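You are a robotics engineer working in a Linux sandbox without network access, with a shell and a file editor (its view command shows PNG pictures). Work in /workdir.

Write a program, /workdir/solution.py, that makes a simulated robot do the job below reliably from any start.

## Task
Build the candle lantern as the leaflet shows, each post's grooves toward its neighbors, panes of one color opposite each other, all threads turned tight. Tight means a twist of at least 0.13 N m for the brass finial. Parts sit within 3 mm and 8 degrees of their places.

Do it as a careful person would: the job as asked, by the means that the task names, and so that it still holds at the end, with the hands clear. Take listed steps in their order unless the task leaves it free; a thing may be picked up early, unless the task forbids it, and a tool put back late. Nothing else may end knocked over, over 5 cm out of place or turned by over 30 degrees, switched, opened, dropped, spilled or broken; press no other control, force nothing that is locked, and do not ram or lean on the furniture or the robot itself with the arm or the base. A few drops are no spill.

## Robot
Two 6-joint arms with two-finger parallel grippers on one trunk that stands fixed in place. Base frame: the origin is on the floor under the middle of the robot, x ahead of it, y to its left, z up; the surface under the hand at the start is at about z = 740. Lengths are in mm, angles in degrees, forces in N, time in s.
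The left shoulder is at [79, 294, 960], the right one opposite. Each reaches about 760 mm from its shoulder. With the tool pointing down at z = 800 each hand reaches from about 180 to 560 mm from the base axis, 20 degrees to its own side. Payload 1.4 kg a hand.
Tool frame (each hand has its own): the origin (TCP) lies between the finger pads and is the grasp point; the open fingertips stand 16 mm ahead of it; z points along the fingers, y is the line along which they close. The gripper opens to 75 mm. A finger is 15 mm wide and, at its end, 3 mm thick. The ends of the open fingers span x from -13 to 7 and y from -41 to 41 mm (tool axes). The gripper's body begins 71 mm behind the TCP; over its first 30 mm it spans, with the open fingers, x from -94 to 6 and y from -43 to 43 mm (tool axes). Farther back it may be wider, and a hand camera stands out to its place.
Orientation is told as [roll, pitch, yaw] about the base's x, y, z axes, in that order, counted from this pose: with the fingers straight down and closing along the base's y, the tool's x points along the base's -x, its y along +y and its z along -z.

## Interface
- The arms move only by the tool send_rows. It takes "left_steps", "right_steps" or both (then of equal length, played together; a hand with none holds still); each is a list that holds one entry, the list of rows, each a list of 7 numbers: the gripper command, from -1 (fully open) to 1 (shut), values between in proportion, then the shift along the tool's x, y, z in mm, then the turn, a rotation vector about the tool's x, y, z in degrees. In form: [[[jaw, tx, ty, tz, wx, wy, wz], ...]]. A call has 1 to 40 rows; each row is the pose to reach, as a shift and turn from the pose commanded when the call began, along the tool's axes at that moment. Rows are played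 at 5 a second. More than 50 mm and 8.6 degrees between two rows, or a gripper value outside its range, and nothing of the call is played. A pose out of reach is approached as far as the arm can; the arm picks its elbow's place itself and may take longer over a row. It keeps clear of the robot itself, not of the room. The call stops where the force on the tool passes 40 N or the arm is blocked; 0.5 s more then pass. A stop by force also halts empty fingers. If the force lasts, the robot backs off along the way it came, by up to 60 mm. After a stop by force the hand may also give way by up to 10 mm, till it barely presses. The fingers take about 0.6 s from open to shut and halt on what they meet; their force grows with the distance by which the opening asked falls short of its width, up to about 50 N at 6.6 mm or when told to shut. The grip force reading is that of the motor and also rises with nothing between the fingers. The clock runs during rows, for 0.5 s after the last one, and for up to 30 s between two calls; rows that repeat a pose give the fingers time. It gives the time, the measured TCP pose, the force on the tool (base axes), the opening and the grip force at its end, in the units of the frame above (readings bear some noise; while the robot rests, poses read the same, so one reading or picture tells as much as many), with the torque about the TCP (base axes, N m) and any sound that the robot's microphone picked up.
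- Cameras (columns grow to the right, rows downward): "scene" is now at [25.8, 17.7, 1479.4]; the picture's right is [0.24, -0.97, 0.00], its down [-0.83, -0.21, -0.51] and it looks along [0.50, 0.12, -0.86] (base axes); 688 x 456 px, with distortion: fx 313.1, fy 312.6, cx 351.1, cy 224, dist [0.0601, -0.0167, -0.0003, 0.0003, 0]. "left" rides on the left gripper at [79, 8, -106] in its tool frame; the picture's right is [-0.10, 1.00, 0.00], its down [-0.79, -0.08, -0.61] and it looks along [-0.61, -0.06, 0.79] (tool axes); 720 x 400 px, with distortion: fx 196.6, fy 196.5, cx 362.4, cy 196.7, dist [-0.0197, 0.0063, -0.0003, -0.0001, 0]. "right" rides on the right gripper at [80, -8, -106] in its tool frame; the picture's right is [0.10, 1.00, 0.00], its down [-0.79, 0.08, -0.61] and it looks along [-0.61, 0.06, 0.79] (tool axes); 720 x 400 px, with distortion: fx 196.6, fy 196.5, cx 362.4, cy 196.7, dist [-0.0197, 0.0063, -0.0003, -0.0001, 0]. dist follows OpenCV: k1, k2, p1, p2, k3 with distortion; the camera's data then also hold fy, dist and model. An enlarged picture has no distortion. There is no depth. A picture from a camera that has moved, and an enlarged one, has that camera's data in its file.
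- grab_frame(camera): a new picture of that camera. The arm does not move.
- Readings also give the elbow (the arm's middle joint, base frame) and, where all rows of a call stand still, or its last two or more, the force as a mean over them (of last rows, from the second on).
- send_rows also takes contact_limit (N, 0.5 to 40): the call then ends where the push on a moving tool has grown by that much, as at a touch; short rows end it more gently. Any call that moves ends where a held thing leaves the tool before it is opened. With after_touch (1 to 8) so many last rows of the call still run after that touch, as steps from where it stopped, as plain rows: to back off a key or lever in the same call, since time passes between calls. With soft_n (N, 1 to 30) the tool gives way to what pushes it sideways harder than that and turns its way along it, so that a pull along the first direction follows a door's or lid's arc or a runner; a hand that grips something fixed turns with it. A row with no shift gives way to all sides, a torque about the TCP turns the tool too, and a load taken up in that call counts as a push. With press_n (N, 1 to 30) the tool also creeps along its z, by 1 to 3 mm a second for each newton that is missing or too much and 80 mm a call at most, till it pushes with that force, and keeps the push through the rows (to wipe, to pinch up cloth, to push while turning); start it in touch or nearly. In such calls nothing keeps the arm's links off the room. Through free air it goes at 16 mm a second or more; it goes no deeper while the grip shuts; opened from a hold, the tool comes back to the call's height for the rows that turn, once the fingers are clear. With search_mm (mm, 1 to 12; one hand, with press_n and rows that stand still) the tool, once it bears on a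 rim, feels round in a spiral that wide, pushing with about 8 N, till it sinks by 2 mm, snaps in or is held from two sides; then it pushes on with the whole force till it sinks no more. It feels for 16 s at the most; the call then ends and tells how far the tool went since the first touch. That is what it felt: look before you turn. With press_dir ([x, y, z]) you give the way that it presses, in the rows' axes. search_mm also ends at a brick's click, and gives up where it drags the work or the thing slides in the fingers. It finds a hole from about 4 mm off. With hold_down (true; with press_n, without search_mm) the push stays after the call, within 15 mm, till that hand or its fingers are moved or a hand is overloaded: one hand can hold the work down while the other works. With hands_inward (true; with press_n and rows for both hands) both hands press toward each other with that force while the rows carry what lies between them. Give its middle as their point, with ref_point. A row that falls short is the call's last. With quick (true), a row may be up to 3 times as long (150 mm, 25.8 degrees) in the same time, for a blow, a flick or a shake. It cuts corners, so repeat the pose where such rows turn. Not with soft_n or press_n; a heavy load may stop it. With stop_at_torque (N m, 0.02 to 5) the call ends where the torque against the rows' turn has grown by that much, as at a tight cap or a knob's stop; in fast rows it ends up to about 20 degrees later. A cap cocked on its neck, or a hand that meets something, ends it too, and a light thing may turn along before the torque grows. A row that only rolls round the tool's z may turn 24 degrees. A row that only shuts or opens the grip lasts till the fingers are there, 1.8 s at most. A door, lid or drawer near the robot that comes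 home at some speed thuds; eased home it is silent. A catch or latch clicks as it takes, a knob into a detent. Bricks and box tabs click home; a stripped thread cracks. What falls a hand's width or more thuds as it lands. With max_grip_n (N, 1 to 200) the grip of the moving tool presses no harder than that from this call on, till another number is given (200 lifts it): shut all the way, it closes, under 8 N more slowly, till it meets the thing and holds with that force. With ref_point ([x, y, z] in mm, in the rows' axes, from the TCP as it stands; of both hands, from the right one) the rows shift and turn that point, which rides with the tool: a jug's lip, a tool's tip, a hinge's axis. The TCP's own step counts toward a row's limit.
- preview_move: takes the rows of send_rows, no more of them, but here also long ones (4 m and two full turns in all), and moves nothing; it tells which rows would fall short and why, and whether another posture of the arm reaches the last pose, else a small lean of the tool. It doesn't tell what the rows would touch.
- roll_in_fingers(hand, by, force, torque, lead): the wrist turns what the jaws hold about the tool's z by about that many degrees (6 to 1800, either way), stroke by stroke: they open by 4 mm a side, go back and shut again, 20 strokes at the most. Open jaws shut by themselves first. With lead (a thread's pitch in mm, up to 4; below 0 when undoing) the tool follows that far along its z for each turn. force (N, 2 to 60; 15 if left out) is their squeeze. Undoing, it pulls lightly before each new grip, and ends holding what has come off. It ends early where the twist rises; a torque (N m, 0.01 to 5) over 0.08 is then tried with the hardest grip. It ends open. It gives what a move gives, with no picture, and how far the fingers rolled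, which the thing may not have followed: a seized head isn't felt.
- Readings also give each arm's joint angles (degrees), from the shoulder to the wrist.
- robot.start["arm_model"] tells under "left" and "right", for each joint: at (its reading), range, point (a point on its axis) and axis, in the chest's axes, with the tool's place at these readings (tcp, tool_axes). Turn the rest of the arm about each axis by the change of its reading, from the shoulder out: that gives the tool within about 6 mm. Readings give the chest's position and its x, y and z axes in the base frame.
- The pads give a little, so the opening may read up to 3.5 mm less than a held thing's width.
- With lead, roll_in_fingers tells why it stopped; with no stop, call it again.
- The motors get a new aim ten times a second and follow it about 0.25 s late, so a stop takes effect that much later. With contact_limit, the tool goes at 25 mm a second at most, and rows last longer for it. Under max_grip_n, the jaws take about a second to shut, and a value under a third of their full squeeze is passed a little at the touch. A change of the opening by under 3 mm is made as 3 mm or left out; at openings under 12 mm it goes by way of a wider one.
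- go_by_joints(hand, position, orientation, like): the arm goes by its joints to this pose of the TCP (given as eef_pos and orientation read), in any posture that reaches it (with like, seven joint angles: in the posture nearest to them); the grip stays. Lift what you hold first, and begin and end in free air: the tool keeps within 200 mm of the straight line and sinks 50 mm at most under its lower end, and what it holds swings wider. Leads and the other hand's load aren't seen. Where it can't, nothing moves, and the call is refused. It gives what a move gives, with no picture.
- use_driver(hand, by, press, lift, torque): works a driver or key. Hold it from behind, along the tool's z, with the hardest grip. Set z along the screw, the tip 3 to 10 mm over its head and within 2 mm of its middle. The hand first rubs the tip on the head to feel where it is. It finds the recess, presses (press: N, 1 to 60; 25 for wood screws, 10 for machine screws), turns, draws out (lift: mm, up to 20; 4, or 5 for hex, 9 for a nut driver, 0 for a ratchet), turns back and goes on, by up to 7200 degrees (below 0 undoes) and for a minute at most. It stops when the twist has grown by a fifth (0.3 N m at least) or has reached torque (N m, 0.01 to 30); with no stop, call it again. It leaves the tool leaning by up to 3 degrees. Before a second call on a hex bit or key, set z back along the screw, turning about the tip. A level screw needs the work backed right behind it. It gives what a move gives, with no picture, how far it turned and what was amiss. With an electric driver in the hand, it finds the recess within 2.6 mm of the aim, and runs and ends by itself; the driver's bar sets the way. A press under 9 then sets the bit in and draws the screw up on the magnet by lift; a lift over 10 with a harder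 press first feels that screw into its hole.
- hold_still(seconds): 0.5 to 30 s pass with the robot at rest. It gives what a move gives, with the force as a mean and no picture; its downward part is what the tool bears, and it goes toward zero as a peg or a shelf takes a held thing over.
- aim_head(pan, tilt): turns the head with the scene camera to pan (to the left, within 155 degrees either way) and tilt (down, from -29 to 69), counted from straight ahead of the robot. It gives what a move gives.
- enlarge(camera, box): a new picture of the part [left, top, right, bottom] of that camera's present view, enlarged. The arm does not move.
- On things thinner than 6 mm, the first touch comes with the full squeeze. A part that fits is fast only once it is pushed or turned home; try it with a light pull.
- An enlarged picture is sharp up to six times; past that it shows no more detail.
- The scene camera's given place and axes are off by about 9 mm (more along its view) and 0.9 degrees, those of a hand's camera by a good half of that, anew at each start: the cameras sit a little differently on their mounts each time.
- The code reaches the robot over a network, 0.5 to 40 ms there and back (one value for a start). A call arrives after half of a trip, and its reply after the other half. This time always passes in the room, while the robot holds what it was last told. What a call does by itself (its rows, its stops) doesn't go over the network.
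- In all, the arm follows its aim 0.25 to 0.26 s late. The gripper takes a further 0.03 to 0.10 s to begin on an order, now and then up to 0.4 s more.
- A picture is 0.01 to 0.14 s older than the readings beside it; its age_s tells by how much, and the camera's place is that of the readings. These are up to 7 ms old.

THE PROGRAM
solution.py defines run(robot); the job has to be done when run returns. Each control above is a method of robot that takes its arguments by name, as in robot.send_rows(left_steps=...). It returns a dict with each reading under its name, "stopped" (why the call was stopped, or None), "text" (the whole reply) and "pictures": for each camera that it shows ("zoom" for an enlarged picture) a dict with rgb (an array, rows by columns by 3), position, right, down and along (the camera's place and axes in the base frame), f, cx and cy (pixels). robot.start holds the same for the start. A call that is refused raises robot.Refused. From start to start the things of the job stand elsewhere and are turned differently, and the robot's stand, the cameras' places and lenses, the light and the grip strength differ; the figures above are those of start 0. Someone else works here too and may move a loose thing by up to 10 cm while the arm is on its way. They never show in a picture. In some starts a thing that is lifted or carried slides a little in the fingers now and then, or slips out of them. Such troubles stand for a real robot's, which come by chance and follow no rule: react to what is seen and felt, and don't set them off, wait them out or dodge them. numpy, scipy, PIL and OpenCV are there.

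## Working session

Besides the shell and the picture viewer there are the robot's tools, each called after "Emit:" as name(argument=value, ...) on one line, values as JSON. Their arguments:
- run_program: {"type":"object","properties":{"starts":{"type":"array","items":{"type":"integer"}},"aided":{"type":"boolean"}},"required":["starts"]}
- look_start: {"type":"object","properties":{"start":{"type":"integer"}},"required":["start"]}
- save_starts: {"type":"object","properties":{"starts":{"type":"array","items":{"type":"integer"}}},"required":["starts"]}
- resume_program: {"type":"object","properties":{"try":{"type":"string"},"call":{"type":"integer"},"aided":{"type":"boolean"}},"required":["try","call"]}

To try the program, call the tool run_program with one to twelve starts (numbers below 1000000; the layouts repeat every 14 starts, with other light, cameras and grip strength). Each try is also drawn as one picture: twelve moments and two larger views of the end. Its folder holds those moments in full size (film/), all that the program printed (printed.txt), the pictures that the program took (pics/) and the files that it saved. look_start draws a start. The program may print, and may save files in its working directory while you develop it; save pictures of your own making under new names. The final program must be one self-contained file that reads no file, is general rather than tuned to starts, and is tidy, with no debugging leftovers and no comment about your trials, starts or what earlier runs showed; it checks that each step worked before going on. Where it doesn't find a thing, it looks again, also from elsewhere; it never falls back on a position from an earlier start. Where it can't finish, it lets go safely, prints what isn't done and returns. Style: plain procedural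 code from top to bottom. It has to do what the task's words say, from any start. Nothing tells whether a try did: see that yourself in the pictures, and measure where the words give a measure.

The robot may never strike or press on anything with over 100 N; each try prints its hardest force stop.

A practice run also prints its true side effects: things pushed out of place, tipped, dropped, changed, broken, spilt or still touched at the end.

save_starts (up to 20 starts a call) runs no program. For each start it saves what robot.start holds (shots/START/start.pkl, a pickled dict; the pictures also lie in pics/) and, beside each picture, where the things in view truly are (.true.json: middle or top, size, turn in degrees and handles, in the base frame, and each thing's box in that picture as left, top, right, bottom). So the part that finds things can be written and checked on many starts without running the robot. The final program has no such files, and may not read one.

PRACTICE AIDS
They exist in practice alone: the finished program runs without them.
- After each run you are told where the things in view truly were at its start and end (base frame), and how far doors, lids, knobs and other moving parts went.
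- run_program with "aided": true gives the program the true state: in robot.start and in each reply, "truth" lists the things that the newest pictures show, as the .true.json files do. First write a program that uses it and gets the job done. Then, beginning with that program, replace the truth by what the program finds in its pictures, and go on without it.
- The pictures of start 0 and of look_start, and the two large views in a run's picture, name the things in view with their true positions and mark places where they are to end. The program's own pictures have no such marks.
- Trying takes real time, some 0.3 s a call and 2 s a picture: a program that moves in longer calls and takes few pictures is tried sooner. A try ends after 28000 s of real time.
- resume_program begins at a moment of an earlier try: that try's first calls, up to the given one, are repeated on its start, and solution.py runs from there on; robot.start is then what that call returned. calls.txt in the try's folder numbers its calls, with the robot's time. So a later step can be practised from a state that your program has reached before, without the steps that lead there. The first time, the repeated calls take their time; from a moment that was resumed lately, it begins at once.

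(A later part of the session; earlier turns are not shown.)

Emit:
run_program(starts=[56,57,58,59,60,61,62,63,64,65,67,68])

```text
start 56: the program ran to its end; ended at 1987 s after 1587 calls; force stops 0; side effects: none; picture: runs/026_start56/film.png
truly, at the start (base frame, mm): lantern base middle [500.0, 213.0, 820.0], turned -87.0 degrees; grooved post middle [552.0, 37.0, 814.0], turned -85.0 degrees; grooved post middle [556.0, -13.0, 814.0], turned -85.0 degrees; grooved post middle [561.0, -62.0, 814.0], turned -85.0 degrees; grooved post middle [565.0, -112.0, 814.0], turned -85.0 degrees; candle cup middle [603.0, 373.0, 749.0], turned -162.0 degrees; pillar candle middle [349.0, 234.0, 774.0], turned 71.0 degrees; pink pane middle [370.0, 373.0, 808.0], turned -53.0 degrees; teal pane middle [442.0, 427.0, 808.0], turned -53.0 degrees; pink pane middle [410.0, 403.0, 808.0], turned -53.0 degrees; teal pane middle [482.0, 456.0, 808.0], turned -53.0 degrees; top frame middle [356.0, -18.0, 745.0], turned -120.0 degrees; brass finial middle [415.0, -203.0, 752.0], turned -11.0 degrees; brass finial middle [615.0, 93.0, 752.0], turned 78.0 degrees; brass finial middle [497.0, -207.0, 752.0], turned 117.0 degrees; brass finial middle [669.0, -161.0, 752.0], turned -103.0 degrees
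truly, at the end (base frame, mm): lantern base middle [341.0, -8.0, 820.0], turned -92.0 degrees; grooved post middle [292.0, 44.0, 818.0], turned -91.0 degrees; grooved post middle [392.0, 41.0, 818.0], turned 177.0 degrees; grooved post middle [290.0, -56.0, 818.0], turned -1.0 degrees; pillar candle middle [340.0, -8.0, 794.0], turned -22.0 degrees; pink pane middle [291.0, -6.0, 820.0], turned -92.0 degrees; teal pane middle [343.0, 43.0, 820.0], turned -1.0 degrees; pink pane middle [391.0, -10.0, 820.0], turned -92.0 degrees; teal pane middle [340.0, -58.0, 820.0], turned -2.0 degrees; top frame middle [341.0, -8.0, 885.0], turned 179.0 degrees; brass finial middle [390.0, -59.0, 902.0], turned 30.0 degrees; brass finial middle [293.0, 44.0, 902.0], turned 133.0 degrees; brass finial middle [393.0, 41.0, 902.0], turned 140.0 degrees; brass finial middle [290.0, -56.0, 902.0], turned 91.0 degrees

start 57: the program ran to its end; ended at 1595 s after 1127 calls; force stops 0; side effects: none; picture: runs/026_start57/film.png
truly, at the start (base frame, mm): lantern base middle [401.0, 233.0, 820.0], turned -101.0 degrees; grooved post middle [513.0, 48.0, 814.0], turned -91.0 degrees; grooved post middle [513.0, -2.0, 814.0], turned -91.0 degrees; grooved post middle [512.0, -52.0, 814.0], turned -91.0 degrees; grooved post middle [512.0, -102.0, 814.0], turned -91.0 degrees; candle cup middle [355.0, 416.0, 749.0], turned 167.0 degrees; pillar candle middle [551.0, 306.0, 774.0], turned -147.0 degrees; pink pane middle [436.0, 419.0, 808.0], turned -77.0 degrees; teal pane middle [524.0, 440.0, 808.0], turned -77.0 degrees; pink pane middle [485.0, 430.0, 808.0], turned -77.0 degrees; teal pane middle [572.0, 451.0, 808.0], turned -77.0 degrees;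 top frame middle [297.0, 17.0, 745.0], turned 29.0 degrees; brass finial middle [580.0, -179.0, 752.0], turned -103.0 degrees; brass finial middle [219.0, 195.0, 752.0], turned -147.0 degrees; brass finial middle [548.0, 149.0, 752.0], turned 161.0 degrees; brass finial middle [365.0, -193.0, 752.0], turned -101.0 degrees
truly, at the end (base frame, mm): lantern base middle [311.0, 2.0, 820.0], turned 180.0 degrees; grooved post middle [360.0, -48.0, 818.0], turned 89.0 degrees; grooved post middle [361.0, 52.0, 818.0], turned 178.0 degrees; grooved post middle [261.0, -47.0, 818.0], turned -2.0 degrees; grooved post middle [261.0, 53.0, 818.0], turned -89.0 degrees; candle cup middle [312.0, 3.0, 765.0], turned 106.0 degrees; pillar candle middle [311.0, 1.0, 794.0], turned 108.0 degrees; pink pane middle [262.0, 2.0, 820.0], turned 90.0 degrees; teal pane middle [312.0, 53.0, 820.0], turned 180.0 degrees; pink pane middle [360.0, 2.0, 820.0], turned 89.0 degrees; teal pane middle [310.0, -47.0, 820.0], turned 180.0 degrees; top frame middle [312.0, 2.0, 885.0], turned 89.0 degrees; brass finial middle [361.0, -48.0, 907.0], turned -101.0 degrees; brass finial middle [361.0, 52.0, 902.0], turned 39.0 degrees; brass finial middle [261.0, -47.0, 907.0], turned 158.0 degrees; brass finial middle [253.0, 28.0, 899.0], turned -25.0 degrees
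Trying again: the finial 1 is not where it was
Trying again: the finial 1 is not where it was
Trying again: the finial 1 is not where it was
Trying again: the finial 1 is not where it was
Trying again: the finial 1 is not where it was
Trying again: the finial 1 is not where it was
Trying again: the finial 1 is not where it was
Trying again: the finial 1 is not where it was
Trying again: the finial 1 is not where it was
Trying again: the finial 1 is not where it was
Giving up: the finial 1 is not where it was. Not done: turn the finials tight.

start 58: the program ran to its end; ended at 1606 s after 1607 calls; force stops 0; side effects: none; picture: runs/026_start58/film.png
truly, at the start (base frame, mm): lantern base middle [549.0, 161.0, 820.0], turned 162.0 degrees; grooved post middle [492.0, -31.0, 814.0], turned -76.0 degrees; grooved post middle [504.0, -80.0, 814.0], turned -76.0 degrees; grooved post middle [516.0, -128.0, 814.0], turned -76.0 degrees; grooved post middle [529.0, -177.0, 814.0], turned -76.0 degrees; candle cup middle [402.0, 99.0, 749.0], turned -118.0 degrees; pillar candle middle [617.0, -24.0, 774.0], turned -141.0 degrees; pink pane middle [279.0, 323.0, 808.0], turned -86.0 degrees; teal pane middle [369.0, 330.0, 808.0], turned -86.0 degrees; pink pane middle [329.0, 327.0, 808.0], turned -86.0 degrees; teal pane middle [419.0, 333.0, 808.0], turned -86.0 degrees; top frame middle [378.0, -382.0, 745.0], turned -92.0 degrees; brass finial middle [528.0, -282.0, 752.0], turned 38.0 degrees; brass finial middle [356.0, -205.0, 752.0], turned -63.0 degrees; brass finial middle [368.0, 7.0, 752.0], turned -160.0 degrees; brass finial middle [670.0, -237.0, 752.0], turned -174.0 degrees
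truly, at the end (base frame, mm): lantern base middle [318.0, -31.0, 820.0], turned 90.0 degrees; grooved post middle [267.0, 19.0, 818.0], turned -91.0 degrees; grooved post middle [268.0, -81.0, 818.0], turned -1.0 degrees; grooved post middle [367.0, 19.0, 818.0], turned -180.0 degrees; grooved post middle [368.0, -81.0, 818.0], turned 90.0 degrees; candle cup middle [317.0, -31.0, 765.0], turned -148.0 degrees; pillar candle middle [318.0, -32.0, 794.0], turned -160.0 degrees; pink pane middle [368.0, -31.0, 820.0], turned 90.0 degrees; teal pane middle [317.0, -82.0, 820.0], turned -180.0 degrees; pink pane middle [268.0, -31.0, 820.0], turned 90.0 degrees; teal pane middle [317.0, 19.0, 820.0], turned -179.0 degrees; top frame middle [318.0, -30.0, 885.0], turned -90.0 degrees; brass finial middle [268.0, 19.0, 907.0], turned 67.0 degrees; brass finial middle [506.0, -148.0, 762.0], turned 6.0 degrees; brass finial middle [368.0, 19.0, 907.0], turned 94.0 degrees; brass finial middle [268.0, -81.0, 907.0], turned -67.0 degrees
Trying again: the candle slipped out of the fingers
Trying again: the finial 0 slipped out of the fingers
Trying again: the finial 0 is not where it was
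Trying again: the finial 0 is not in sight
Trying again: the finial 0 is not in sight
Trying again: the finial 0 is not in sight
Trying again: the finial 0 is not in sight
Trying again: the finial 0 is not in sight
Trying again: the finial 0 is not in sight
Trying again: the finial 0 is not where it was
Giving up: the finial 0 is not in sight. Not done: put on the finials; turn the finials tight.

start 59: the program ran to its end; ended at 1848 s after 1405 calls; force stops 0; side effects: none; picture: runs/026_start59/film.png
truly, at the start (base frame, mm): lantern base middle [509.0, 213.0, 820.0], turned -77.0 degrees; grooved post middle [548.0, 8.0, 814.0], turned -88.0 degrees; grooved post middle [550.0, -42.0, 814.0], turned -88.0 degrees; grooved post middle [552.0, -92.0, 814.0], turned -88.0 degrees; grooved post middle [554.0, -142.0, 814.0], turned -88.0 degrees; candle cup middle [292.0, 303.0, 749.0], turned -80.0 degrees; pillar candle middle [336.0, 212.0, 774.0], turned 8.0 degrees; pink pane middle [466.0, 407.0, 808.0], turned -79.0 degrees; teal pane middle [554.0, 424.0, 808.0], turned -79.0 degrees; pink pane middle [515.0, 416.0, 808.0], turned -79.0 degrees; teal pane middle [603.0, 434.0, 808.0], turned -79.0 degrees; top frame middle [415.0, -46.0, 745.0], turned -90.0 degrees; brass finial middle [297.0, -108.0, 752.0], turned 146.0 degrees; brass finial middle [622.0, -32.0, 752.0], turned 122.0 degrees; brass finial middle [280.0, 67.0, 752.0], turned -166.0 degrees; brass finial middle [459.0, -191.0, 752.0], turned -170.0 degrees
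truly, at the end (base frame, mm): lantern base middle [334.0, 10.0, 820.0], turned -91.0 degrees; grooved post middle [285.0, 62.0, 818.0], turned -92.0 degrees; grooved post middle [283.0, -39.0, 818.0], turned -1.0 degrees; grooved post middle [385.0, 59.0, 818.0], turned 178.0 degrees; grooved post middle [383.0, -41.0, 818.0], turned 87.0 degrees; candle cup middle [334.0, 10.0, 765.0], turned 23.0 degrees; pillar candle middle [333.0, 10.0, 794.0], turned 3.0 degrees; pink pane middle [284.0, 11.0, 820.0], turned 89.0 degrees; pink pane middle [385.0, 8.0, 820.0], turned 89.0 degrees; top frame middle [335.0, 10.0, 885.0], turned 89.0 degrees; brass finial middle [283.0, -39.0, 902.0], turned -35.0 degrees; brass finial middle [285.0, 61.0, 902.0], turned 82.0 degrees; brass finial middle [385.0, 59.0, 902.0], turned -174.0 degrees; brass finial middle [383.0, -41.0, 902.0], turned -138.0 degrees
Trying again: the finial 0 is not where it was

start 60: the program ran to its end; ended at 1060 s after 1285 calls; force stops 0; side effects: lantern post on the floor; lantern post is still touched; picture: runs/026_start60/film.png
truly, at the start (base frame, mm): lantern base middle [572.0, 217.0, 820.0], turned -98.0 degrees; grooved post middle [498.0, 55.0, 814.0], turned -99.0 degrees; grooved post middle [490.0, 6.0, 814.0], turned -99.0 degrees; grooved post middle [482.0, -44.0, 814.0], turned -99.0 degrees; grooved post middle [475.0, -93.0, 814.0], turned -99.0 degrees; candle cup middle [394.0, 228.0, 749.0], turned 153.0 degrees; pillar candle middle [395.0, 352.0, 774.0], turned -137.0 degrees; pink pane middle [468.0, 434.0, 808.0], turned -91.0 degrees; teal pane middle [558.0, 432.0, 808.0], turned -91.0 degrees; pink pane middle [518.0, 433.0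, 808.0], turned -91.0 degrees; teal pane middle [608.0, 431.0, 808.0], turned -91.0 degrees; top frame middle [337.0, -47.0, 745.0], turned -100.0 degrees; brass finial middle [486.0, -163.0, 752.0], turned 43.0 degrees; brass finial middle [386.0, -275.0, 752.0], turned -130.0 degrees; brass finial middle [592.0, 104.0, 752.0], turned 13.0 degrees; brass finial middle [446.0, 127.0, 752.0], turned 101.0 degrees
truly, at the end (base frame, mm): lantern base middle [428.0, -245.0, 820.0], turned 8.0 degrees; grooved post middle [371.0, -202.0, 818.0], turned -82.0 degrees; grooved post middle [102.0, -1331.0, 10.0], turned -150.0 degrees; grooved post middle [615.0, -77.0, 750.0], turned 90.0 degrees; grooved post middle [65.0, -556.0, 1014.0], turned 95.0 degrees; candle cup middle [428.0, -245.0, 765.0], turned -138.0 degrees; pillar candle middle [429.0, -245.0, 794.0], turned -129.0 degrees; pink pane middle [468.0, 434.0, 808.0], turned -91.0 degrees; teal pane middle [558.0, 432.0, 808.0], turned -91.0 degrees; pink pane middle [518.0, 433.0, 808.0], turned -91.0 degrees; teal pane middle [608.0, 431.0, 808.0], turned -91.0 degrees; top frame middle [540.0, -386.0, 745.0], turned 173.0 degrees; brass finial middle [538.0, -209.0, 752.0], turned -11.0 degrees; brass finial middle [389.0, -332.0, 752.0], turned -108.0 degrees; brass finial middle [592.0, 104.0, 752.0], turned 13.0 degrees; brass finial middle [446.0, 127.0, 752.0], turned 101.0 degrees
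Trying again: the cup slipped out of the fingers
Trying again: the post 2 slipped out of the fingers
Trying again: the post 1 sticks
Trying again: the post 1 slipped out of the fingers
Trying again: there is no way to bring a post
Trying again: there is no way to bring a post
Trying again: there is no way to bring a post
Trying again: there is no way to bring a post
Trying again: there is no way to bring a post
Trying again: there is no way to bring a post
Giving up: the fingers did not get the post 1. Not done: slide the posts onto the rods; slide in the pink panes; slide in the teal panes; put the rack back; lay on the top frame; put on the finials; turn the finials tight.

start 61: the program ran to its end; ended at 804 s after 1023 calls; force stops 0; side effects: none; picture: runs/026_start61/film.png
truly, at the start (base frame, mm): lantern base middle [539.0, 126.0, 820.0], turned -104.0 degrees; grooved post middle [578.0, -19.0, 814.0], turned -120.0 degrees; grooved post middle [553.0, -62.0, 814.0], turned -120.0 degrees; grooved post middle [527.0, -105.0, 814.0], turned -120.0 degrees; grooved post middle [502.0, -148.0, 814.0], turned -120.0 degrees; candle cup middle [452.0, 261.0, 749.0], turned 74.0 degrees; pillar candle middle [291.0, 350.0, 774.0], turned 137.0 degrees; pink pane middle [408.0, 468.0, 808.0], turned -115.0 degrees; teal pane middle [490.0, 431.0, 808.0], turned -115.0 degrees; pink pane middle [454.0, 448.0, 808.0], turned -115.0 degrees; teal pane middle [536.0, 410.0, 808.0], turned -115.0 degrees; top frame middle [364.0, -27.0, 745.0], turned 3.0 degrees; brass finial middle [400.0, 184.0, 752.0], turned 15.0 degrees; brass finial middle [309.0, 89.0, 752.0], turned 23.0 degrees; brass finial middle [349.0, -143.0, 752.0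], turned 25.0 degrees; brass finial middle [475.0, -306.0, 752.0], turned 155.0 degrees
truly, at the end (base frame, mm): lantern base middle [309.0, -17.0, 820.0], turned -180.0 degrees; grooved post middle [578.0, -19.0, 814.0], turned -120.0 degrees; grooved post middle [553.0, -62.0, 814.0], turned -120.0 degrees; grooved post middle [527.0, -105.0, 814.0], turned -120.0 degrees; grooved post middle [502.0, -148.0, 814.0], turned -120.0 degrees; candle cup middle [310.0, -18.0, 767.0], turned 45.0 degrees; pillar candle middle [291.0, 350.0, 774.0], turned 137.0 degrees; pink pane middle [408.0, 468.0, 808.0], turned -115.0 degrees; teal pane middle [490.0, 431.0, 808.0], turned -115.0 degrees; pink pane middle [454.0, 448.0, 808.0], turned -115.0 degrees; teal pane middle [536.0, 410.0, 808.0], turned -115.0 degrees; top frame middle [351.0, -417.0, 745.0], turned -88.0 degrees; brass finial middle [400.0, 184.0, 752.0], turned 15.0 degrees; brass finial middle [309.0, 89.0, 752.0], turned 23.0 degrees; brass finial middle [349.0, -143.0, 752.0], turned 25.0 degrees; brass finial middle [475.0, -306.0, 752.0], turned 155.0 degrees
Trying again: the cup slipped out of the fingers
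Trying again: the cup is not in sight
Trying again: the cup is not in sight
Trying again: the cup is not in sight
Trying again: the cup is not in sight
Trying again: the cup is not in sight
Trying again: the cup is not in sight
Trying again: the cup is not in sight
Trying again: the cup is not in sight
Giving up: the cup is not in sight. Not done: set the cup into the recess; stand the candle in the cup; slide the posts onto the rods; slide in the pink panes; slide in the teal panes; put the rack back; lay on the top frame; put on the finials; turn the finials tight.

start 62: the program ran to its end; ended at 1471 s after 1472 calls; force stops 0; side effects: none; picture: runs/026_start62/film.png
truly, at the start (base frame, mm): lantern base middle [385.0, 246.0, 820.0], turned -3.0 degrees; grooved post middle [545.0, -7.0, 814.0], turned -93.0 degrees; grooved post middle [542.0, -57.0, 814.0], turned -93.0 degrees; grooved post middle [540.0, -107.0, 814.0], turned -93.0 degrees; grooved post middle [537.0, -157.0, 814.0], turned -93.0 degrees; candle cup middle [540.0, 168.0, 749.0], turned 8.0 degrees; pillar candle middle [520.0, 303.0, 774.0], turned 137.0 degrees; pink pane middle [356.0, 421.0, 808.0], turned -58.0 degrees; teal pane middle [432.0, 469.0, 808.0], turned -58.0 degrees; pink pane middle [398.0, 448.0, 808.0], turned -58.0 degrees; teal pane middle [474.0, 496.0, 808.0], turned -58.0 degrees; top frame middle [380.0, 42.0, 745.0], turned -119.0 degrees; brass finial middle [471.0, -175.0, 752.0], turned -176.0 degrees; brass finial middle [393.0, -123.0, 752.0], turned -155.0 degrees; brass finial middle [640.0, -149.0, 752.0], turned -150.0 degrees; brass finial middle [537.0, -299.0, 752.0], turned 43.0 degrees
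truly, at the end (base frame, mm): lantern base middle [320.0, -7.0, 820.0], turned -92.0 degrees; grooved post middle [438.0, 15.0, 761.0], turned -2.0 degrees; grooved post middle [268.0, -55.0, 818.0], turned 0.0 degrees; grooved post middle [271.0, 45.0, 818.0], turned -91.0 degrees; grooved post middle [376.0, 198.0, 802.0], turned -152.0 degrees; candle cup middle [320.0, -6.0, 765.0], turned -22.0 degrees; pillar candle middle [320.0, -7.0, 794.0], turned 31.0 degrees; pink pane middle [356.0, 421.0, 808.0], turned -58.0 degrees; teal pane middle [432.0, 469.0, 808.0], turned -58.0 degrees; pink pane middle [398.0, 448.0, 808.0], turned -58.0 degrees; teal pane middle [474.0, 496.0, 808.0], turned -58.0 degrees; top frame middle [362.0, -330.0, 745.0], turned -89.0 degrees; brass finial middle [471.0, -175.0, 752.0], turned -176.0 degrees; brass finial middle [393.0, -123.0, 752.0], turned -155.0 degrees; brass finial middle [640.0, -149.0, 752.0], turned -150.0 degrees; brass finial middle [537.0, -299.0, 752.0], turned 43.0 degrees
Trying again: the post 0 slipped out of the fingers
Trying again: the post 3 sticks
Trying again: the post 3 sticks
Trying again: no free way for the right arm
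Trying again: the post 3 sticks
Trying again: the post 3 sticks
Trying again: the post 3 sticks
Trying again: the post 3 sticks
Trying again: the post 3 sticks
Giving up: the post 3 sticks. Not done: slide the posts onto the rods; slide in the pink panes; slide in the teal panes; put the rack back; lay on the top frame; put on the finials; turn the finials tight.

start 63: the program ran to its end; ended at 1925 s after 1516 calls; force stops 0; side effects: none; picture: runs/026_start63/film.png
truly, at the start (base frame, mm): lantern base middle [537.0, 142.0, 820.0], turned 167.0 degrees; grooved post middle [541.0, -66.0, 814.0], turned -90.0 degrees; grooved post middle [541.0, -116.0, 814.0], turned -90.0 degrees; grooved post middle [541.0, -166.0, 814.0], turned -90.0 degrees; grooved post middle [541.0, -216.0, 814.0], turned -90.0 degrees; candle cup middle [392.0, 95.0, 749.0], turned -143.0 degrees; pillar candle middle [353.0, 245.0, 774.0], turned -18.0 degrees; pink pane middle [376.0, 385.0, 808.0], turned -104.0 degrees; teal pane middle [463.0, 363.0, 808.0], turned -104.0 degrees; pink pane middle [424.0, 373.0, 808.0], turned -104.0 degrees; teal pane middle [512.0, 352.0, 808.0], turned -104.0 degrees; top frame middle [367.0, -109.0, 745.0], turned -29.0 degrees; brass finial middle [591.0, -10.0, 752.0], turned 81.0 degrees; brass finial middle [481.0, -351.0, 752.0], turned 77.0 degrees; brass finial middle [638.0, -138.0, 752.0], turned -148.0 degrees; brass finial middle [458.0, -239.0, 752.0], turned 77.0 degrees
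truly, at the end (base frame, mm): lantern base middle [334.0, -34.0, 820.0], turned 88.0 degrees; grooved post middle [282.0, -82.0, 818.0], turned -1.0 degrees; grooved post middle [286.0, 18.0, 818.0], turned -92.0 degrees; grooved post middle [386.0, 14.0, 818.0], turned 178.0 degrees; grooved post middle [382.0, -85.0, 818.0], turned 88.0 degrees; candle cup middle [335.0, -34.0, 765.0], turned -174.0 degrees; pillar candle middle [335.0, -35.0, 794.0], turned -125.0 degrees; pink pane middle [284.0, -32.0, 820.0], turned 88.0 degrees; teal pane middle [336.0, 16.0, 820.0], turned 178.0 degrees; pink pane middle [384.0, -36.0, 820.0], turned 88.0 degrees; teal pane middle [333.0, -84.0, 820.0], turned 178.0 degrees; top frame middle [334.0, -33.0, 885.0], turned -2.0 degrees; brass finial middle [383.0, -85.0, 902.0], turned 156.0 degrees; brass finial middle [286.0, 18.0, 902.0], turned 86.0 degrees; brass finial middle [386.0, 14.0, 902.0], turned 134.0 degrees; brass finial middle [283.0, -82.0, 902.0], turned 122.0 degrees
Trying again: the frame is not where it was

start 64: the program ran to its end; ended at 1244 s after 1330 calls; force stops 0; side effects: none; picture: runs/026_start64/film.png
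truly, at the start (base frame, mm): lantern base middle [452.0, -3.0, 820.0], turned 28.0 degrees; grooved post middle [484.0, -216.0, 814.0], turned -135.0 degrees; grooved post middle [449.0, -251.0, 814.0], turned -135.0 degrees; grooved post middle [414.0, -286.0, 814.0], turned -135.0 degrees; grooved post middle [378.0, -322.0, 814.0], turned -135.0 degrees; candle cup middle [527.0, 169.0, 749.0], turned -65.0 degrees; pillar candle middle [589.0, 97.0, 774.0], turned -176.0 degrees; pink pane middle [676.0, 180.0, 808.0], turned -137.0 degrees; teal pane middle [737.0, 114.0, 808.0], turned -137.0 degrees; pink pane middle [710.0, 143.0, 808.0], turned -137.0 degrees; teal pane middle [771.0, 77.0, 808.0], turned -137.0 degrees; top frame middle [630.0, -103.0, 745.0], turned -137.0 degrees; brass finial middle [549.0, -263.0, 752.0], turned -54.0 degrees; brass finial middle [309.0, -297.0, 752.0], turned 71.0 degrees; brass finial middle [354.0, -241.0, 752.0], turned -80.0 degrees; brass finial middle [367.0, -88.0, 752.0], turned 34.0 degrees
truly, at the end (base frame, mm): lantern base middle [392.0, -19.0, 820.0], turned 0.0 degrees; grooved post middle [342.0, 31.0, 818.0], turned -91.0 degrees; grooved post middle [342.0, -69.0, 818.0], turned 0.0 degrees; grooved post middle [442.0, 31.0, 818.0], turned 178.0 degrees; grooved post middle [442.0, -69.0, 818.0], turned 91.0 degrees; candle cup middle [392.0, -18.0, 765.0], turned -155.0 degrees; pillar candle middle [392.0, -19.0, 794.0], turned 147.0 degrees; pink pane middle [441.0, -19.0, 820.0], turned 90.0 degrees; teal pane middle [635.0, 117.0, 808.0], turned -169.0 degrees; pink pane middle [551.0, 3.0, 746.0], turned 133.0 degrees; teal pane middle [645.0, 68.0, 808.0], turned -169.0 degrees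; top frame middle [630.0, -103.0, 745.0], turned -137.0 degrees; brass finial middle [549.0, -263.0, 752.0], turned -54.0 degrees; brass finial middle [309.0, -297.0, 752.0], turned 71.0 degrees; brass finial middle [354.0, -241.0, 752.0], turned -80.0 degrees; brass finial middle [305.0, -156.0, 752.0], turned 33.0 degrees
Trying again: the candle slipped out of the fingers
Trying again: the pane 1 slipped out of the fingers
Trying again: the pane 1 is not in sight
Trying again: the pane 1 is not in sight
Trying again: the pane 1 is not in sight
Trying again: the pane 1 is not in sight
Trying again: the pane 1 is not in sight
Trying again: the pane 1 is not in sight
Trying again: the pane 1 is not in sight
Trying again: the pane 1 is not in sight
Giving up: the pane 1 is not where it was. Not done: slide in the pink panes; slide in the teal panes; put the rack back; lay on the top frame; put on the finials; turn the finials tight.

start 65: the program ran to its end; ended at 1988 s after 1505 calls; force stops 0; side effects: none; picture: runs/026_start65/film.png
truly, at the start (base frame, mm): lantern base middle [525.0, 218.0, 820.0], turned -74.0 degrees; grooved post middle [657.0, 64.0, 814.0], turned -88.0 degrees; grooved post middle [659.0, 14.0, 814.0], turned -88.0 degrees; grooved post middle [660.0, -36.0, 814.0], turned -88.0 degrees; grooved post middle [662.0, -86.0, 814.0], turned -88.0 degrees; candle cup middle [369.0, 228.0, 749.0], turned 46.0 degrees; pillar candle middle [653.0, 265.0, 774.0], turned -115.0 degrees; pink pane middle [444.0, 423.0, 808.0], turned -91.0 degrees; teal pane middle [534.0, 422.0, 808.0], turned -91.0 degrees; pink pane middle [494.0, 423.0, 808.0], turned -91.0 degrees; teal pane middle [584.0, 421.0, 808.0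], turned -91.0 degrees; top frame middle [411.0, -42.0, 745.0], turned 37.0 degrees; brass finial middle [439.0, -261.0, 752.0], turned 37.0 degrees; brass finial middle [458.0, -206.0, 752.0], turned 67.0 degrees; brass finial middle [562.0, -198.0, 752.0], turned -97.0 degrees; brass finial middle [386.0, -202.0, 752.0], turned -137.0 degrees
truly, at the end (base frame, mm): lantern base middle [366.0, 8.0, 820.0], turned -90.0 degrees; grooved post middle [416.0, 58.0, 818.0], turned 179.0 degrees; grooved post middle [316.0, 59.0, 818.0], turned -91.0 degrees; grooved post middle [416.0, -42.0, 818.0], turned 89.0 degrees; grooved post middle [315.0, -41.0, 818.0], turned 0.0 degrees; candle cup middle [366.0, 8.0, 765.0], turned 15.0 degrees; pillar candle middle [366.0, 9.0, 794.0], turned -115.0 degrees; pink pane middle [315.0, 9.0, 820.0], turned 90.0 degrees; teal pane middle [366.0, 59.0, 820.0], turned 180.0 degrees; pink pane middle [416.0, 8.0, 820.0], turned 90.0 degrees; teal pane middle [365.0, -41.0, 820.0], turned 180.0 degrees; top frame middle [366.0, 9.0, 885.0], turned 90.0 degrees; brass finial middle [415.0, -42.0, 902.0], turned 57.0 degrees; brass finial middle [316.0, 59.0, 902.0], turned -155.0 degrees; brass finial middle [315.0, -41.0, 902.0], turned -80.0 degrees; brass finial middle [416.0, 58.0, 902.0], turned -144.0 degrees
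Trying again: the frame slipped out of the fingers
Trying again: a pose is out of reach
Trying again: the pane 3 is not where it was
Trying again: something is in the way of the fingers at the finial 1
Trying again: the right arm was stopped: it fell short

start 67: the program ran to its end; ended at 2356 s after 1727 calls; force stops 0; side effects: none; picture: runs/026_start67/film.png
truly, at the start (base frame, mm): lantern base middle [507.0, 20.0, 820.0], turned -2.0 degrees; grooved post middle [573.0, -107.0, 814.0], turned -103.0 degrees; grooved post middle [561.0, -155.0, 814.0], turned -103.0 degrees; grooved post middle [550.0, -204.0, 814.0], turned -103.0 degrees; grooved post middle [539.0, -253.0, 814.0], turned -103.0 degrees; candle cup middle [376.0, 111.0, 749.0], turned -21.0 degrees; pillar candle middle [591.0, 154.0, 774.0], turned 103.0 degrees; pink pane middle [354.0, 264.0, 808.0], turned -86.0 degrees; teal pane middle [444.0, 270.0, 808.0], turned -86.0 degrees; pink pane middle [404.0, 267.0, 808.0], turned -86.0 degrees; teal pane middle [494.0, 273.0, 808.0], turned -86.0 degrees; top frame middle [414.0, -166.0, 745.0], turned -6.0 degrees; brass finial middle [360.0, -14.0, 752.0], turned -110.0 degrees; brass finial middle [524.0, -318.0, 752.0], turned 106.0 degrees; brass finial middle [294.0, -269.0, 752.0], turned -84.0 degrees; brass finial middle [457.0, -299.0, 752.0], turned -2.0 degrees
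truly, at the end (base frame, mm): lantern base middle [313.0, -20.0, 820.0], turned 0.0 degrees; grooved post middle [263.0, -71.0, 818.0], turned -1.0 degrees; grooved post middle [362.0, 30.0, 818.0], turned 179.0 degrees; grooved post middle [262.0, 29.0, 818.0], turned -92.0 degrees; grooved post middle [363.0, -70.0, 818.0], turned 91.0 degrees; candle cup middle [313.0, -21.0, 765.0], turned -82.0 degrees; pillar candle middle [313.0, -21.0, 794.0], turned 72.0 degrees; pink pane middle [262.0, -21.0, 820.0], turned -89.0 degrees; teal pane middle [312.0, 30.0, 820.0], turned 1.0 degrees; pink pane middle [363.0, -21.0, 820.0], turned -90.0 degrees; teal pane middle [312.0, -71.0, 820.0], turned 1.0 degrees; top frame middle [313.0, -21.0, 885.0], turned 90.0 degrees; brass finial middle [363.0, -70.0, 902.0], turned -33.0 degrees; brass finial middle [263.0, -71.0, 902.0], turned 135.0 degrees; brass finial middle [262.0, 29.0, 902.0], turned 38.0 degrees; brass finial middle [362.0, 30.0, 902.0], turned 137.0 degrees
Trying again: no free way for the left arm
Trying again: the left arm was stopped: it fell short
Trying again: the left arm was stopped: it fell short
Trying again: the left arm was stopped: it fell short
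Trying again: the left arm was stopped: it fell short
Trying again: the left arm was stopped: it fell short
Trying again: the left arm was stopped: it fell short
Trying again: the left arm was stopped: it fell short
Trying again: the left arm was stopped: it fell short

start 68: the program ran to its end; ended at 769 s after 577 calls; force stops 0; side effects: none; picture: runs/026_start68/film.png
truly, at the start (base frame, mm): lantern base middle [538.0, 110.0, 820.0], turned -97.0 degrees; grooved post middle [536.0, -26.0, 814.0], turned -105.0 degrees; grooved post middle [523.0, -74.0, 814.0], turned -105.0 degrees; grooved post middle [510.0, -123.0, 814.0], turned -105.0 degrees; grooved post middle [497.0, -171.0, 814.0], turned -105.0 degrees; candle cup middle [628.0, 265.0, 749.0], turned -110.0 degrees; pillar candle middle [508.0, 232.0, 774.0], turned -51.0 degrees; pink pane middle [352.0, 385.0, 808.0], turned -89.0 degrees; teal pane middle [442.0, 387.0, 808.0], turned -89.0 degrees; pink pane middle [402.0, 386.0, 808.0], turned -89.0 degrees; teal pane middle [492.0, 388.0, 808.0], turned -89.0 degrees; top frame middle [368.0, 140.0, 745.0], turned 0.0 degrees; brass finial middle [459.0, -293.0, 752.0], turned -135.0 degrees; brass finial middle [399.0, 1.0, 752.0], turned 124.0 degrees; brass finial middle [390.0, -208.0, 752.0], turned 57.0 degrees; brass finial middle [726.0, -100.0, 752.0], turned -170.0 degrees
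truly, at the end (base frame, mm): lantern base middle [439.0, -177.0, 827.0], turned -126.0 degrees; grooved post middle [564.0, -387.0, 802.0], turned 143.0 degrees; grooved post middle [427.0, -107.0, 824.0], turned -125.0 degrees; grooved post middle [369.0, -188.0, 820.0], turned -35.0 degrees; grooved post middle [534.0, -195.0, 814.0], turned -107.0 degrees; candle cup middle [443.0, -177.0, 772.0], turned 138.0 degrees; pillar candle middle [441.0, -177.0, 802.0], turned -180.0 degrees; pink pane middle [352.0, 385.0, 808.0], turned -89.0 degrees; teal pane middle [442.0, 387.0, 808.0], turned -89.0 degrees; pink pane middle [402.0, 386.0, 808.0], turned -89.0 degrees; teal pane middle [492.0, 388.0, 808.0], turned -89.0 degrees; top frame middle [368.0, 140.0, 745.0], turned 0.0 degrees; brass finial middle [459.0, -293.0, 752.0], turned -135.0 degrees; brass finial middle [317.0, -271.0, 752.0], turned 7.0 degrees; brass finial middle [381.0, -297.0, 752.0], turned -30.0 degrees; brass finial middle [726.0, -100.0, 752.0], turned -170.0 degrees
Trying again: the post 0 sticks
Trying again: the base is not where it was
Trying again: the base is not where it was
Trying again: the base is not where it was
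Trying again: the base is not where it was
Trying again: the base is not where it was
Trying again: the base is not where it was
Trying again: the base is not where it was
Trying again: the base is not where it was
Giving up: the base is not where it was. Not done: slide the posts onto the rods; slide in the pink panes; slide in the teal panes; put the rack back; lay on the top frame; put on the finials; turn the finials tight.
```

```bash
cd /workdir/runs; for s in 56 57 58 59 60 61 62 63 64 65 67 68; do tail -n 1 026_start$s/trace.txt; done; for s in 58 60 61 62 64 65; do echo == $s; grep -n -B3 "left the tool" 026_start$s/trace.txt | cut -c1-230; done
```

```text
1587 1987s END real 3209 cpu 153 MB 528
1127 1595s END real 1814 cpu 173 MB 552
1607 1606s END real 1856 cpu 205 MB 410
1405 1848s END real 2447 cpu 151 MB 530
1285 1060s END real 1410 cpu 213 MB 402
1023  804s END real 1042 cpu 150 MB 382
1472 1470s END real 2008 cpu 191 MB 392
1516 1925s END real 2749 cpu 151 MB 537
1330 1244s END real 1514 cpu 185 MB 388
1505 1988s END real 2672 cpu 152 MB 515
1727 2356s END real 3117 cpu 186 MB 527
 577  769s END real 934 cpu 81 MB 275
== 58
61- 213  252s   feel_way left 0.0 [ 0.5 -0.4  0.7]
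62- 214  254s   feel_way left 0.0 [-1.8  0.6 -0.1]
63- 216  256s   take width 39.2
64: 217  258s    STOP stopped in row 8 (left hand): the held thing left the tool; the commanded pose is now the measured one  [ 0.5 -0.5 -1.3]
--
309- 815 1005s   feel_way left 0.0 [0.4 0.  1.2]
310- 816 1006s   feel_way left 0.0 [0.6 0.2 1. ]
311- 818 1009s   take width 21.2
312: 820 1014s    STOP stopped in row 8 (right hand): the held thing left the tool; the commanded pose is now the measured one ['heard: thud'] [-1.5  0.4 -0.3]
== 60
39- 145  183s   feel_way left 0.0 [-0.3  0.6  0.7]
40- 146  184s   feel_way left 0.0 [ 0.1  0.3 -0.9]
41- 148  187s   take width 49.4
42: 149  189s    STOP stopped in row 6 (left hand): the held thing left the tool; the commanded pose is now the measured one  [ 0.3 -0.1 -0.3]
--
85- 262  316s   feel_way left 0.0 [-1.2 -0.4 -0.4]
86- 263  318s   feel_way left 0.0 [ 1.2  0.3 -0.7]
87- 265  320s   take width 19.6
88: 267  324s    STOP stopped in row 4 (right hand): the held thing left the tool; the commanded pose is now the measured one  [-1.2 -0.9  0. ]
--
121- 347  410s    STOP None ['left hand out of reach, approached as far as the arm can: row 1 (row 1: the arm would meet the other arm; short by 5.0 mm and 0.0 degrees)'] [-1.5  0.6  0.4]
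122- 347  410s    ASTRAY [32.9  4.9 25.2 -0.  -0.   0. ] [ 35.   31.7  66.8  49.9  44.2 -40.3] [ 35.1  31.6  76.5  40.2  44.3 -40.2] ['left hand out of reach, approached as far as the arm can: row 1 (row 1: the arm would meet the 
123- 348  411s    ASTRAY [32.8  5.  25.1 -0.  -0.   0. ] [ 35.   31.7  66.8  49.9  44.2 -40.3] [ 35.1  31.6  76.4  40.3  44.3 -40.3] []
124: 351  426s    STOP stopped in row 20 (right hand): the held thing left the tool; the commanded pose is now the measured one ['heard: thud'] [ 0.7 -1.2  0.5]
== 61
59- 189  243s    STOP in row 4 touch  [-0.6  0.5  2. ]
60- 189  243s   feel_way left 1.0 [-0.6  0.5  2. ]
61- 191  246s   take width 48.3
62: 192  248s    STOP stopped in row 6 (right hand): the held thing left the tool; the commanded pose is now the measured one  [ 1.   0.8 -0.4]
== 62
96- 277  345s   feel_way left 0.0 [0.4 0.  0.2]
97- 278  347s   feel_way left 0.0 [-0.5  0.4  0.5]
98- 280  349s   take width 19.4
99: 282  353s    STOP stopped in row 6 (left hand): the held thing left the tool; the commanded pose is now the measured one ['heard: thud'] [ 1.3 -2.8  1.6]
== 64
58- 188  245s   feel_way left 0.0 [ 0.3 -0.7  0.5]
59- 189  246s   feel_way left 0.0 [-0.9 -0.3  0.6]
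60- 191  249s   take width 38.8
61: 193  254s    STOP stopped in row 6 (left hand): the held thing left the tool; the commanded pose is now the measured one  [0.4 0.4 0. ]
--
189- 507  656s   feel_way left 0.0 [-1.3  0.6  0.7]
190- 508  657s   feel_way left 0.0 [1.1 0.3 0.2]
191- 510  660s   take width 4.0
192: 512  667s    STOP stopped in row 20 (left hand): the held thing left the tool; the commanded pose is now the measured one ['heard: thud'] [ 1.2 -0.3  0.9]
== 65
```

```bash
cd /workdir/runs; grep -n -B22 -A8 -m1 "sticks" 026_start68/trace.txt | cut -c1-210; grep -n -B16 -A4 -m1 "sticks" 026_start62/trace.txt | cut -c1-210;  grep -n -B16 -A4 -m1 "sticks" 026_start60/trace.txt | cut -c1-210
```

```text
115- 321  389s carry post 0 right tilt 35 cost 0.4 to [-50.  50.  15.  -0.  -0. -90.] real 434
116- 327  399s   look r n2 holder 0.86/269 post 0 0.87/544 drift 0.6/0.1 off 1.4 at [-75.   -0.3  12.2  -0.    0.1   1.5]
117- 329  402s   feel_way left 0.0 [0.  0.  0.2]
118- 330  404s   feel_way left 0.0 [-0.7  0.   0.9]
119- 332  406s   take width 19.5
120- 336  418s   watch left dist 228 along 0.97
121- 339  419s   look r n2 post 0 0.89/407 base 0.92/274 drift 0.6/0.1 off 0.4 slide [ 0.7  0.9 -1.3  0.7 -0.4  0.3] miss [  0.6  -0.6 157.5   0.3   0.3  -0.2]
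122- 341  421s   feel_way left 0.0 [2.  2.3 0.7]
123- 344  422s   look r n2 post 0 0.93/419 base 0.92/346 drift 0.6/0.1 off 0.9 slide [ 2.5  0.9 -1.7  0.7 -1.6  0.3] miss [  1.4  -1.1 146.3   0.1   1.   -0.2]
124- 346  424s   feel_way left 0.0 [-1.  -1.1 -0.7]
125- 349  425s   look r n2 post 0 0.89/434 base 0.91/279 drift 0.9/0.2 off 1.0 slide [ 5.8  0.9  0.4  0.6 -3.5  0.2] miss [ -3.   -2.5 147.4  -0.4   2.2   0.1]
126- 351  427s   feel_way left 0.0 [-1.2 -0.4  0. ]
127- 354  428s   look r n2 post 0 0.89/432 base 0.91/305 drift 0.9/0.2 off 0.3 slide [ 7.2  0.9  2.5  0.6 -3.1  0.2] miss [  0.2  -1.2 146.9  -0.3  -0.   -0. ]
128- 356  430s   feel_way left 0.0 [-0.8 -1.  -0.8]
129- 359  430s   look r n2 post 0 0.84/431 base 0.91/307 drift 0.9/0.2 off 0.5 slide [10.2  0.8  4.4  0.6 -4.1  0.3] miss [ -1.   -1.  146.5  -0.3   0.9  -0.1]
130- 360  432s   feel_way left 0.0 [-0.8 -0.8 -1.2]
131- 361  434s    STOP in row 7 touch  [-0.2  0.2 -0.5]
132- 361  434s   feel_way left 1.4 [-0.2  0.2 -0.5]
133- 364  435s   look r n2 post 0 0.85/351 base 0.92/398 drift 0.5/0.2 off 0.5 slide [11.3  0.9  6.3 -0.1 -4.3 -0.6] miss [ -0.6   0.  132.5  -0.1   0.    0.9]
134- 365  437s    STOP in row 7 touch  [-1.5 -0.8 -2.5]
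135- 366  438s    STOP in row 3 touch  [-1.1 -1.7 -0.9]
136- 366  438s   feel_way left 103.9 [-1.1 -1.7 -0.9]
137: 366  438s   carry TROUBLE the post 0 sticks
138- 366  438s regroup
139- 385  456s   find holder [ 522.8 -103.8  740. ] 0.53
140- 386  456s   find base [ 428.3 -163.5  740. ] 0.90
141- 387  456s   find finial 1 [ 366.5 -282.6  740. ] 0.83
142- 387  456s carry post 0 right tilt 31 cost 3.4 to [ 50.  50.  15.  -0.  -0. -90.] real 535
143- 391  475s   watch left dist 215 along 0.89
144- 394  476s   look TROUBLE the base is not where it was
145- 394  476s   carry TROUBLE the base is not where it was
135- 432  483s carry post 3 right tilt 40 cost 0.5 to [-50. -50.  15.   0.   0.   0.] real 543
136- 438  492s   look r n2 holder 0.93/308 post 3 0.88/571 drift 1.0/0.1 off 0.8 at [75.  -0.1 12.2  0.1 -0.1 -0.5]
137- 440  495s   feel_way left 0.0 [ 0.6 -0.4  0.7]
138- 441  497s   feel_way left 0.0 [-0.1  0.  -0.1]
139- 443  499s   take width 19.6
140- 447  512s   watch left dist 244 along 1.00
141- 451  514s   look r n3 post 3 0.86/599 base 0.91/447 drift 0.3/0.1 off 0.9 slide [-0.2  0.7 -1.2 -0.4 -0.  -0.7] miss [  2.3  -1.2 155.9  -0.3   0.    0.8]
142- 453  516s   feel_way left 0.0 [0.  1.2 0.2]
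143- 457  517s   look r n3 post 3 0.89/503 base 0.92/454 drift 0.9/0.1 off 0.5 slide [-0.7  0.8 -0.5 -0.5 -0.1 -0.9] miss [ -0.4   0.2 149.1  -0.1  -0.2   0.3]
144- 458  518s   feel_way left 0.0 [-0.5  0.3 -0.5]
145- 459  520s    STOP in row 5 touch  [-0.4 -1.6 -0.3]
146- 460  521s   feel_way left 0.0 [0.6 0.9 0.4]
147- 464  522s   look r n3 post 3 0.86/530 base 0.90/440 drift 0.7/0.0 off 0.4 slide [-0.7  0.8 -0.3 -0.6 -0.1 -0.9] miss [  0.1   0.3 134.6   0.2  -0.2  -0. ]
148- 465  528s    STOP in row 25 touch  [-3.2 -1.7  0.4]
149- 466  530s    STOP in row 2 touch  [-0.2 -0.9 -0.2]
150- 466  530s   feel_way left 18.7 [-0.2 -0.9 -0.2]
151: 466  530s   carry TROUBLE the post 3 sticks
152- 466  530s regroup
153- 488  554s   find post 0 [     0.      0. -10000.] 0.13
154- 488  554s seek_from_above ['post 0']
155- 497  561s   find post 0 [     0.      0. -10000.] 0.13
103- 324  391s   feel_way left 0.0 [-0.2  0.6 -0.5]
104- 327  392s   look r n2 post 1 0.71/421 base 0.90/706 drift 1.4/0.1 off 0.3 slide [-2.   0.  -0.5  0.8  1.1  1.1] miss [  0.9  -1.2 148.6  -0.6  -0.   -0.6]
105- 329  394s   feel_way left 0.0 [ 0.1  0.3 -0.1]
106- 332  394s   look r n2 post 1 0.72/466 base 0.91/700 drift 1.3/0.1 off 0.4 slide [-2.1 -0.2 -0.4  1.3  1.1  2. ] miss [ -0.4  -1.3 147.6  -0.6   0.1  -1.3]
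107- 334  396s   feel_way left 0.0 [-0.2  0.5 -0.5]
108- 337  397s   look r n2 post 1 0.70/489 base 0.90/697 drift 1.1/0.1 off 0.2 slide [-2.2 -0.2 -0.4  1.8  1.2  2.8] miss [ -0.1   0.1 149.3  -0.2  -0.   -0.9]
109- 338  399s   feel_way left 0.0 [-0.2 -0.4  0.4]
110- 339  400s   feel_way left 0.0 [-0.3 -0.3 -0.3]
111- 342  402s   look r n2 post 1 0.67/487 base 0.89/676 drift 1.2/0.2 off 0.2 slide [-2.3 -0.4 -0.3  1.8  1.3  3. ] miss [ -0.1  -0.7 136.2  -0.3   0.1  -0.4]
112- 343  406s    STOP None ['right hand out of reach, approached as far as the arm can: row 18 (row 18: the arm would meet the other arm; short by 5.0 mm and 0.0 degrees)'] [-1.   0.5  0.2]
113- 343  406s    ASTRAY [-23.9   1.8 -39.6   0.2  -0.1   0.3] [ 41.7   6.9 124.3  31.8  65.  -46.8] [ 41.7   3.2 117.1  42.5  65.  -46.4] ['right hand out of reach, approached as far as the arm can: row 18 (ro
114- 344  407s    ASTRAY [-23.9   1.8 -39.6   0.2  -0.1   0.3] [ 41.7   6.9 124.3  31.8  65.  -46.8] [ 41.7   3.2 117.1  42.5  65.  -46.4] []
115- 345  408s    STOP None ['right hand out of reach, approached as far as the arm can: row 1 (row 1: the arm would meet the other arm; short by 5.0 mm and 0.0 degrees)'] [-0.4  0.2  0.3]
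116- 345  408s    ASTRAY [-23.9   1.8 -39.6   0.2  -0.1   0.3] [ 41.7   6.9 124.3  31.8  65.  -46.8] [ 41.7   3.2 117.1  42.5  65.  -46.4] ['right hand out of reach, approached as far as the arm can: row 1 (row
117- 346  409s    ASTRAY [-23.9   1.8 -39.5   0.2  -0.1   0.3] [ 41.7   6.9 124.3  31.8  65.  -46.8] [ 41.7   3.2 117.2  42.5  65.  -46.4] []
118- 346  409s   feel_way left 46.0 [0.5 1.7 0.3]
119: 346  409s   carry TROUBLE the post 1 sticks
120- 346  409s regroup
121- 347  410s    STOP None ['left hand out of reach, approached as far as the arm can: row 1 (row 1: the arm would meet the other arm; short by 5.0 mm and 0.0 degrees)'] [-1.5  0.6  0.4]
122- 347  410s    ASTRAY [32.9  4.9 25.2 -0.  -0.   0. ] [ 35.   31.7  66.8  49.9  44.2 -40.3] [ 35.1  31.6  76.5  40.2  44.3 -40.2] ['left hand out of reach, approached as far as the arm can: row 1 (row 1: the
123- 348  411s    ASTRAY [32.8  5.  25.1 -0.  -0.   0. ] [ 35.   31.7  66.8  49.9  44.2 -40.3] [ 35.1  31.6  76.4  40.3  44.3 -40.3] []
```

```bash
cd /workdir/runs; grep -n -B14 -A8 -m1 "TROUBLE" 026_start57/trace.txt | cut -c1-200; echo; grep -n -B3 -A3 "TROUBLE" 026_start65/trace.txt | grep -v "feel_way" | cut -c1-330 | head -60
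```

```text
283- 723  929s   look r n2 finial 1 0.61/173 drift 0.9/0.0 off 0.4 at [ 362.8 -195.7  740.     0.    -0.  -150. ]
284- 725  931s   feel_way left 0.0 [-1.  -0.3 -0.4]
285- 726  932s   feel_way left 0.0 [-0.2 -0.5 -0.2]
286- 728  936s   take width 20.2
287- 730  942s   watch left dist 482 along 0.61
288- 733  944s   look r n2 finial 1 0.73/75 base 0.94/224 drift 0.7/0.2 off 0.6 slide [-2.2 -0.   2.8 -0.1  0.4 -0.1] miss [-1.1  4.7 24.9 -0.5  0.1  0. ]
289- 735  947s   feel_way left 0.0 [0.7 0.6 0.2]
290- 738  948s   look r n2 finial 1 0.71/72 base 0.95/213 drift 0.7/0.1 off 0.2 slide [-2.6 -0.   3.2 -0.3  1.2 -0.1] miss [-0.   0.2  8.8 -0.9 -0.1 -0. ]
291- 739  950s   feel_way left 0.0 [-0.7 -1.1 -2.2]
292- 740  951s    STOP in row 5 touch  [-0.4 -0.7  0.9]
293- 740  951s   feel_way left 3.8 [-0.4 -0.7  0.9]
294- 743  952s   look r n2 finial 1 0.75/71 base 0.94/211 drift 0.8/0.2 off 0.3 slide [-2.8 -0.   3.8 -0.4  0.3 -0.5] miss [-0.1  0.1  2.2  0.6  0.5  0. ]
295- 744  954s    STOP in row 3 touch  [0.7 0.7 5.3]
296- 744  954s   feel_way left 4.3 [0.7 0.7 5.3]
297: 749  958s   look TROUBLE the finial 1 is not where it was
298- 749  958s   carry TROUBLE the finial 1 is not where it was
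299- 749  958s regroup
300- 758  969s carry finial 3 right tilt 15 cost 2.0 to [-50.   50.  154.5   0.    0.   30. ] real 1108
301- 763  980s   look r n2 finial 3 0.60/212 drift 1.0/0.0 off 0.9 at [ 577.4 -181.7  740.     0.     0.  -150. ]
302- 765  982s   feel_way left 0.0 [1.8 0.1 1.3]
303- 766  983s   feel_way left 0.0 [ 0.6  0.5 -0.7]
304- 768  986s   take width 20.5
305- 772  997s   watch left dist 227 along 0.98

19-  98  126s   take width 31.3
20: 101  133s   look TROUBLE the frame slipped out of the fingers
21: 101  133s   carry TROUBLE the frame slipped out of the fingers
22- 101  133s regroup
23- 120  142s   find frame [ 544.9 -408.9  740. ] 0.98
24- 120  142s carry base left tilt 20 cost 0.1 to [360.   0. 740.  -0.  -0. -90.] real 179
--
115- 330  403s   take width 19.4
116: 330  403s   carry TROUBLE a pose is out of reach
117- 330  403s regroup
118- 331  404s    ASTRAY [-10.7  -3.   -2.9   0.7  -1.7  -0.9] [ 31.5  70.2  23.2  38.  115.9  21.5] [ 31.5  69.4  23.8  36.2 115.9  21.5] ["left joints allow a turn about the tool's z of: [0.0, -90.0]"]
119- 344  417s carry post 1 left tilt 50 cost 1.7 to [-50. -50.  15.   0.   0.   0.] real 455
--
228- 597  748s   look l n3 base 0.87/343 pane 2 0.82/169 drift 0.6/0.0 off 0.7 at [-50.4   0.6  21.3   0.2   0.  -89.9]
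229- 597  748s carry pane 3 left tilt 55 cost 4.2 to [ 50.  -0.  20.  -0.  -0. -90.] real 838
230: 603  758s   look TROUBLE the pane 3 is not where it was
231: 603  758s   take TROUBLE the pane 3 is not where it was
232: 603  758s   carry TROUBLE the pane 3 is not where it was
233- 603  758s regroup
234- 615  765s carry pane 3 left tilt 40 cost 0.8 to [ 50.  -0.  20.  -0.  -0. -90.] real 861
235- 620  772s   look l n2 rack 0.92/1166 pane 3 0.69/241 drift 0.3/0.2 off 1.5 at [ 0.8 67.9  8.   4.5 -0.1 -0.4]
--
366- 996 1278s    ASTRAY [ -8.6   1.  -24.8  -0.4  -0.1   0.1] [ 33.7  37.1  67.9  71.1  71.2 -77.3] [ 33.7  37.7  61.1  77.9  71.  -77.3] ['right hand out of reach, approached as far as the arm can: row 1 (row 1: the arm would meet the other arm; short by 4.0 mm and 0.0 degrees)', "right joints allow a turn about the tool's z o
367- 997 1279s    ASTRAY [ -8.6   1.  -24.8  -0.4  -0.1   0.1] [ 33.7  37.1  67.9  71.1  71.2 -77.3] [ 33.7  37.7  61.1  77.9  71.  -77.3] []
369: 997 1279s   screw_down TROUBLE something is in the way of the fingers at the finial 1
370- 997 1279s regroup
371- 998 1280s    STOP None ['left hand out of reach, approached as far as the arm can: row 1 (row 1: the arm would meet the other arm; short by 6.0 mm and 0.0 degrees)'] [-1.   0.6  0. ]
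372- 998 1280s    ASTRAY [ 31.1 -10.9  14.4  -0.   -0.    0. ] [ 21.2  57.5  24.1  53.6  34.1 -59.1] [ 21.2  51.6  43.9  39.8  34.1 -59.1] ['left hand out of reach, approached as far as the arm can: row 1 (row 1: the arm would meet the other arm; short by 6.0 mm and 0.0 degrees)', "left joints allow a turn about the tool's z of:
--
432-1322 1737s    STOP None ['right hand out of reach, approached as far as the arm can: row 18 (row 18: the arm would meet the other arm; short by 0.0 mm and 7.0 degrees)'] [ 0.6  0.3 -0.7]
433-1322 1737s    ASTRAY [  2.   -2.5  -0.2   0.5   0.2 -82.4] [38.3 21.3 94.4 64.6 90.8 92. ] [43.9 31.7 79.3 69.8 90.9 15.1] ['right hand out of reach, approached as far as the arm can: row 18 (row 18: the arm would meet the other arm; short by 0.0 mm and 7.0 degrees)', "right joints allow a turn about the tool's z of: [0.0, -
434-1323 1738s    ASTRAY [  1.9  -2.5  -0.2   0.5   0.2 -82.4] [38.3 21.3 94.4 64.6 90.8 92. ] [43.9 31.7 79.3 69.8 90.9 15.1] []
435:1323 1738s   screw_down TROUBLE the right arm was stopped: it fell short
436-1323 1738s regroup
437-1324 1739s    STOP None ['left hand out of reach, approached as far as the arm can: row 2 (row 2: the arm would meet the other arm; short by 8.0 mm and 0.0 degrees)'] [-0.3  0.  -0.8]
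438-1324 1739s    ASTRAY [36.2  3.3 15.6  0.   0.  -0. ] [ 22.5  32.7  72.6  34.5  30.7 -40.7] [ 22.5  33.8  79.9  26.   30.7 -40.7] ['left hand out of reach, approached as far as the arm can: row 2 (row 2: the arm would meet the other arm; short by 8.0 mm and 0.0 degrees)', "left joints allow a turn about the tool's z of: [0.0,
```

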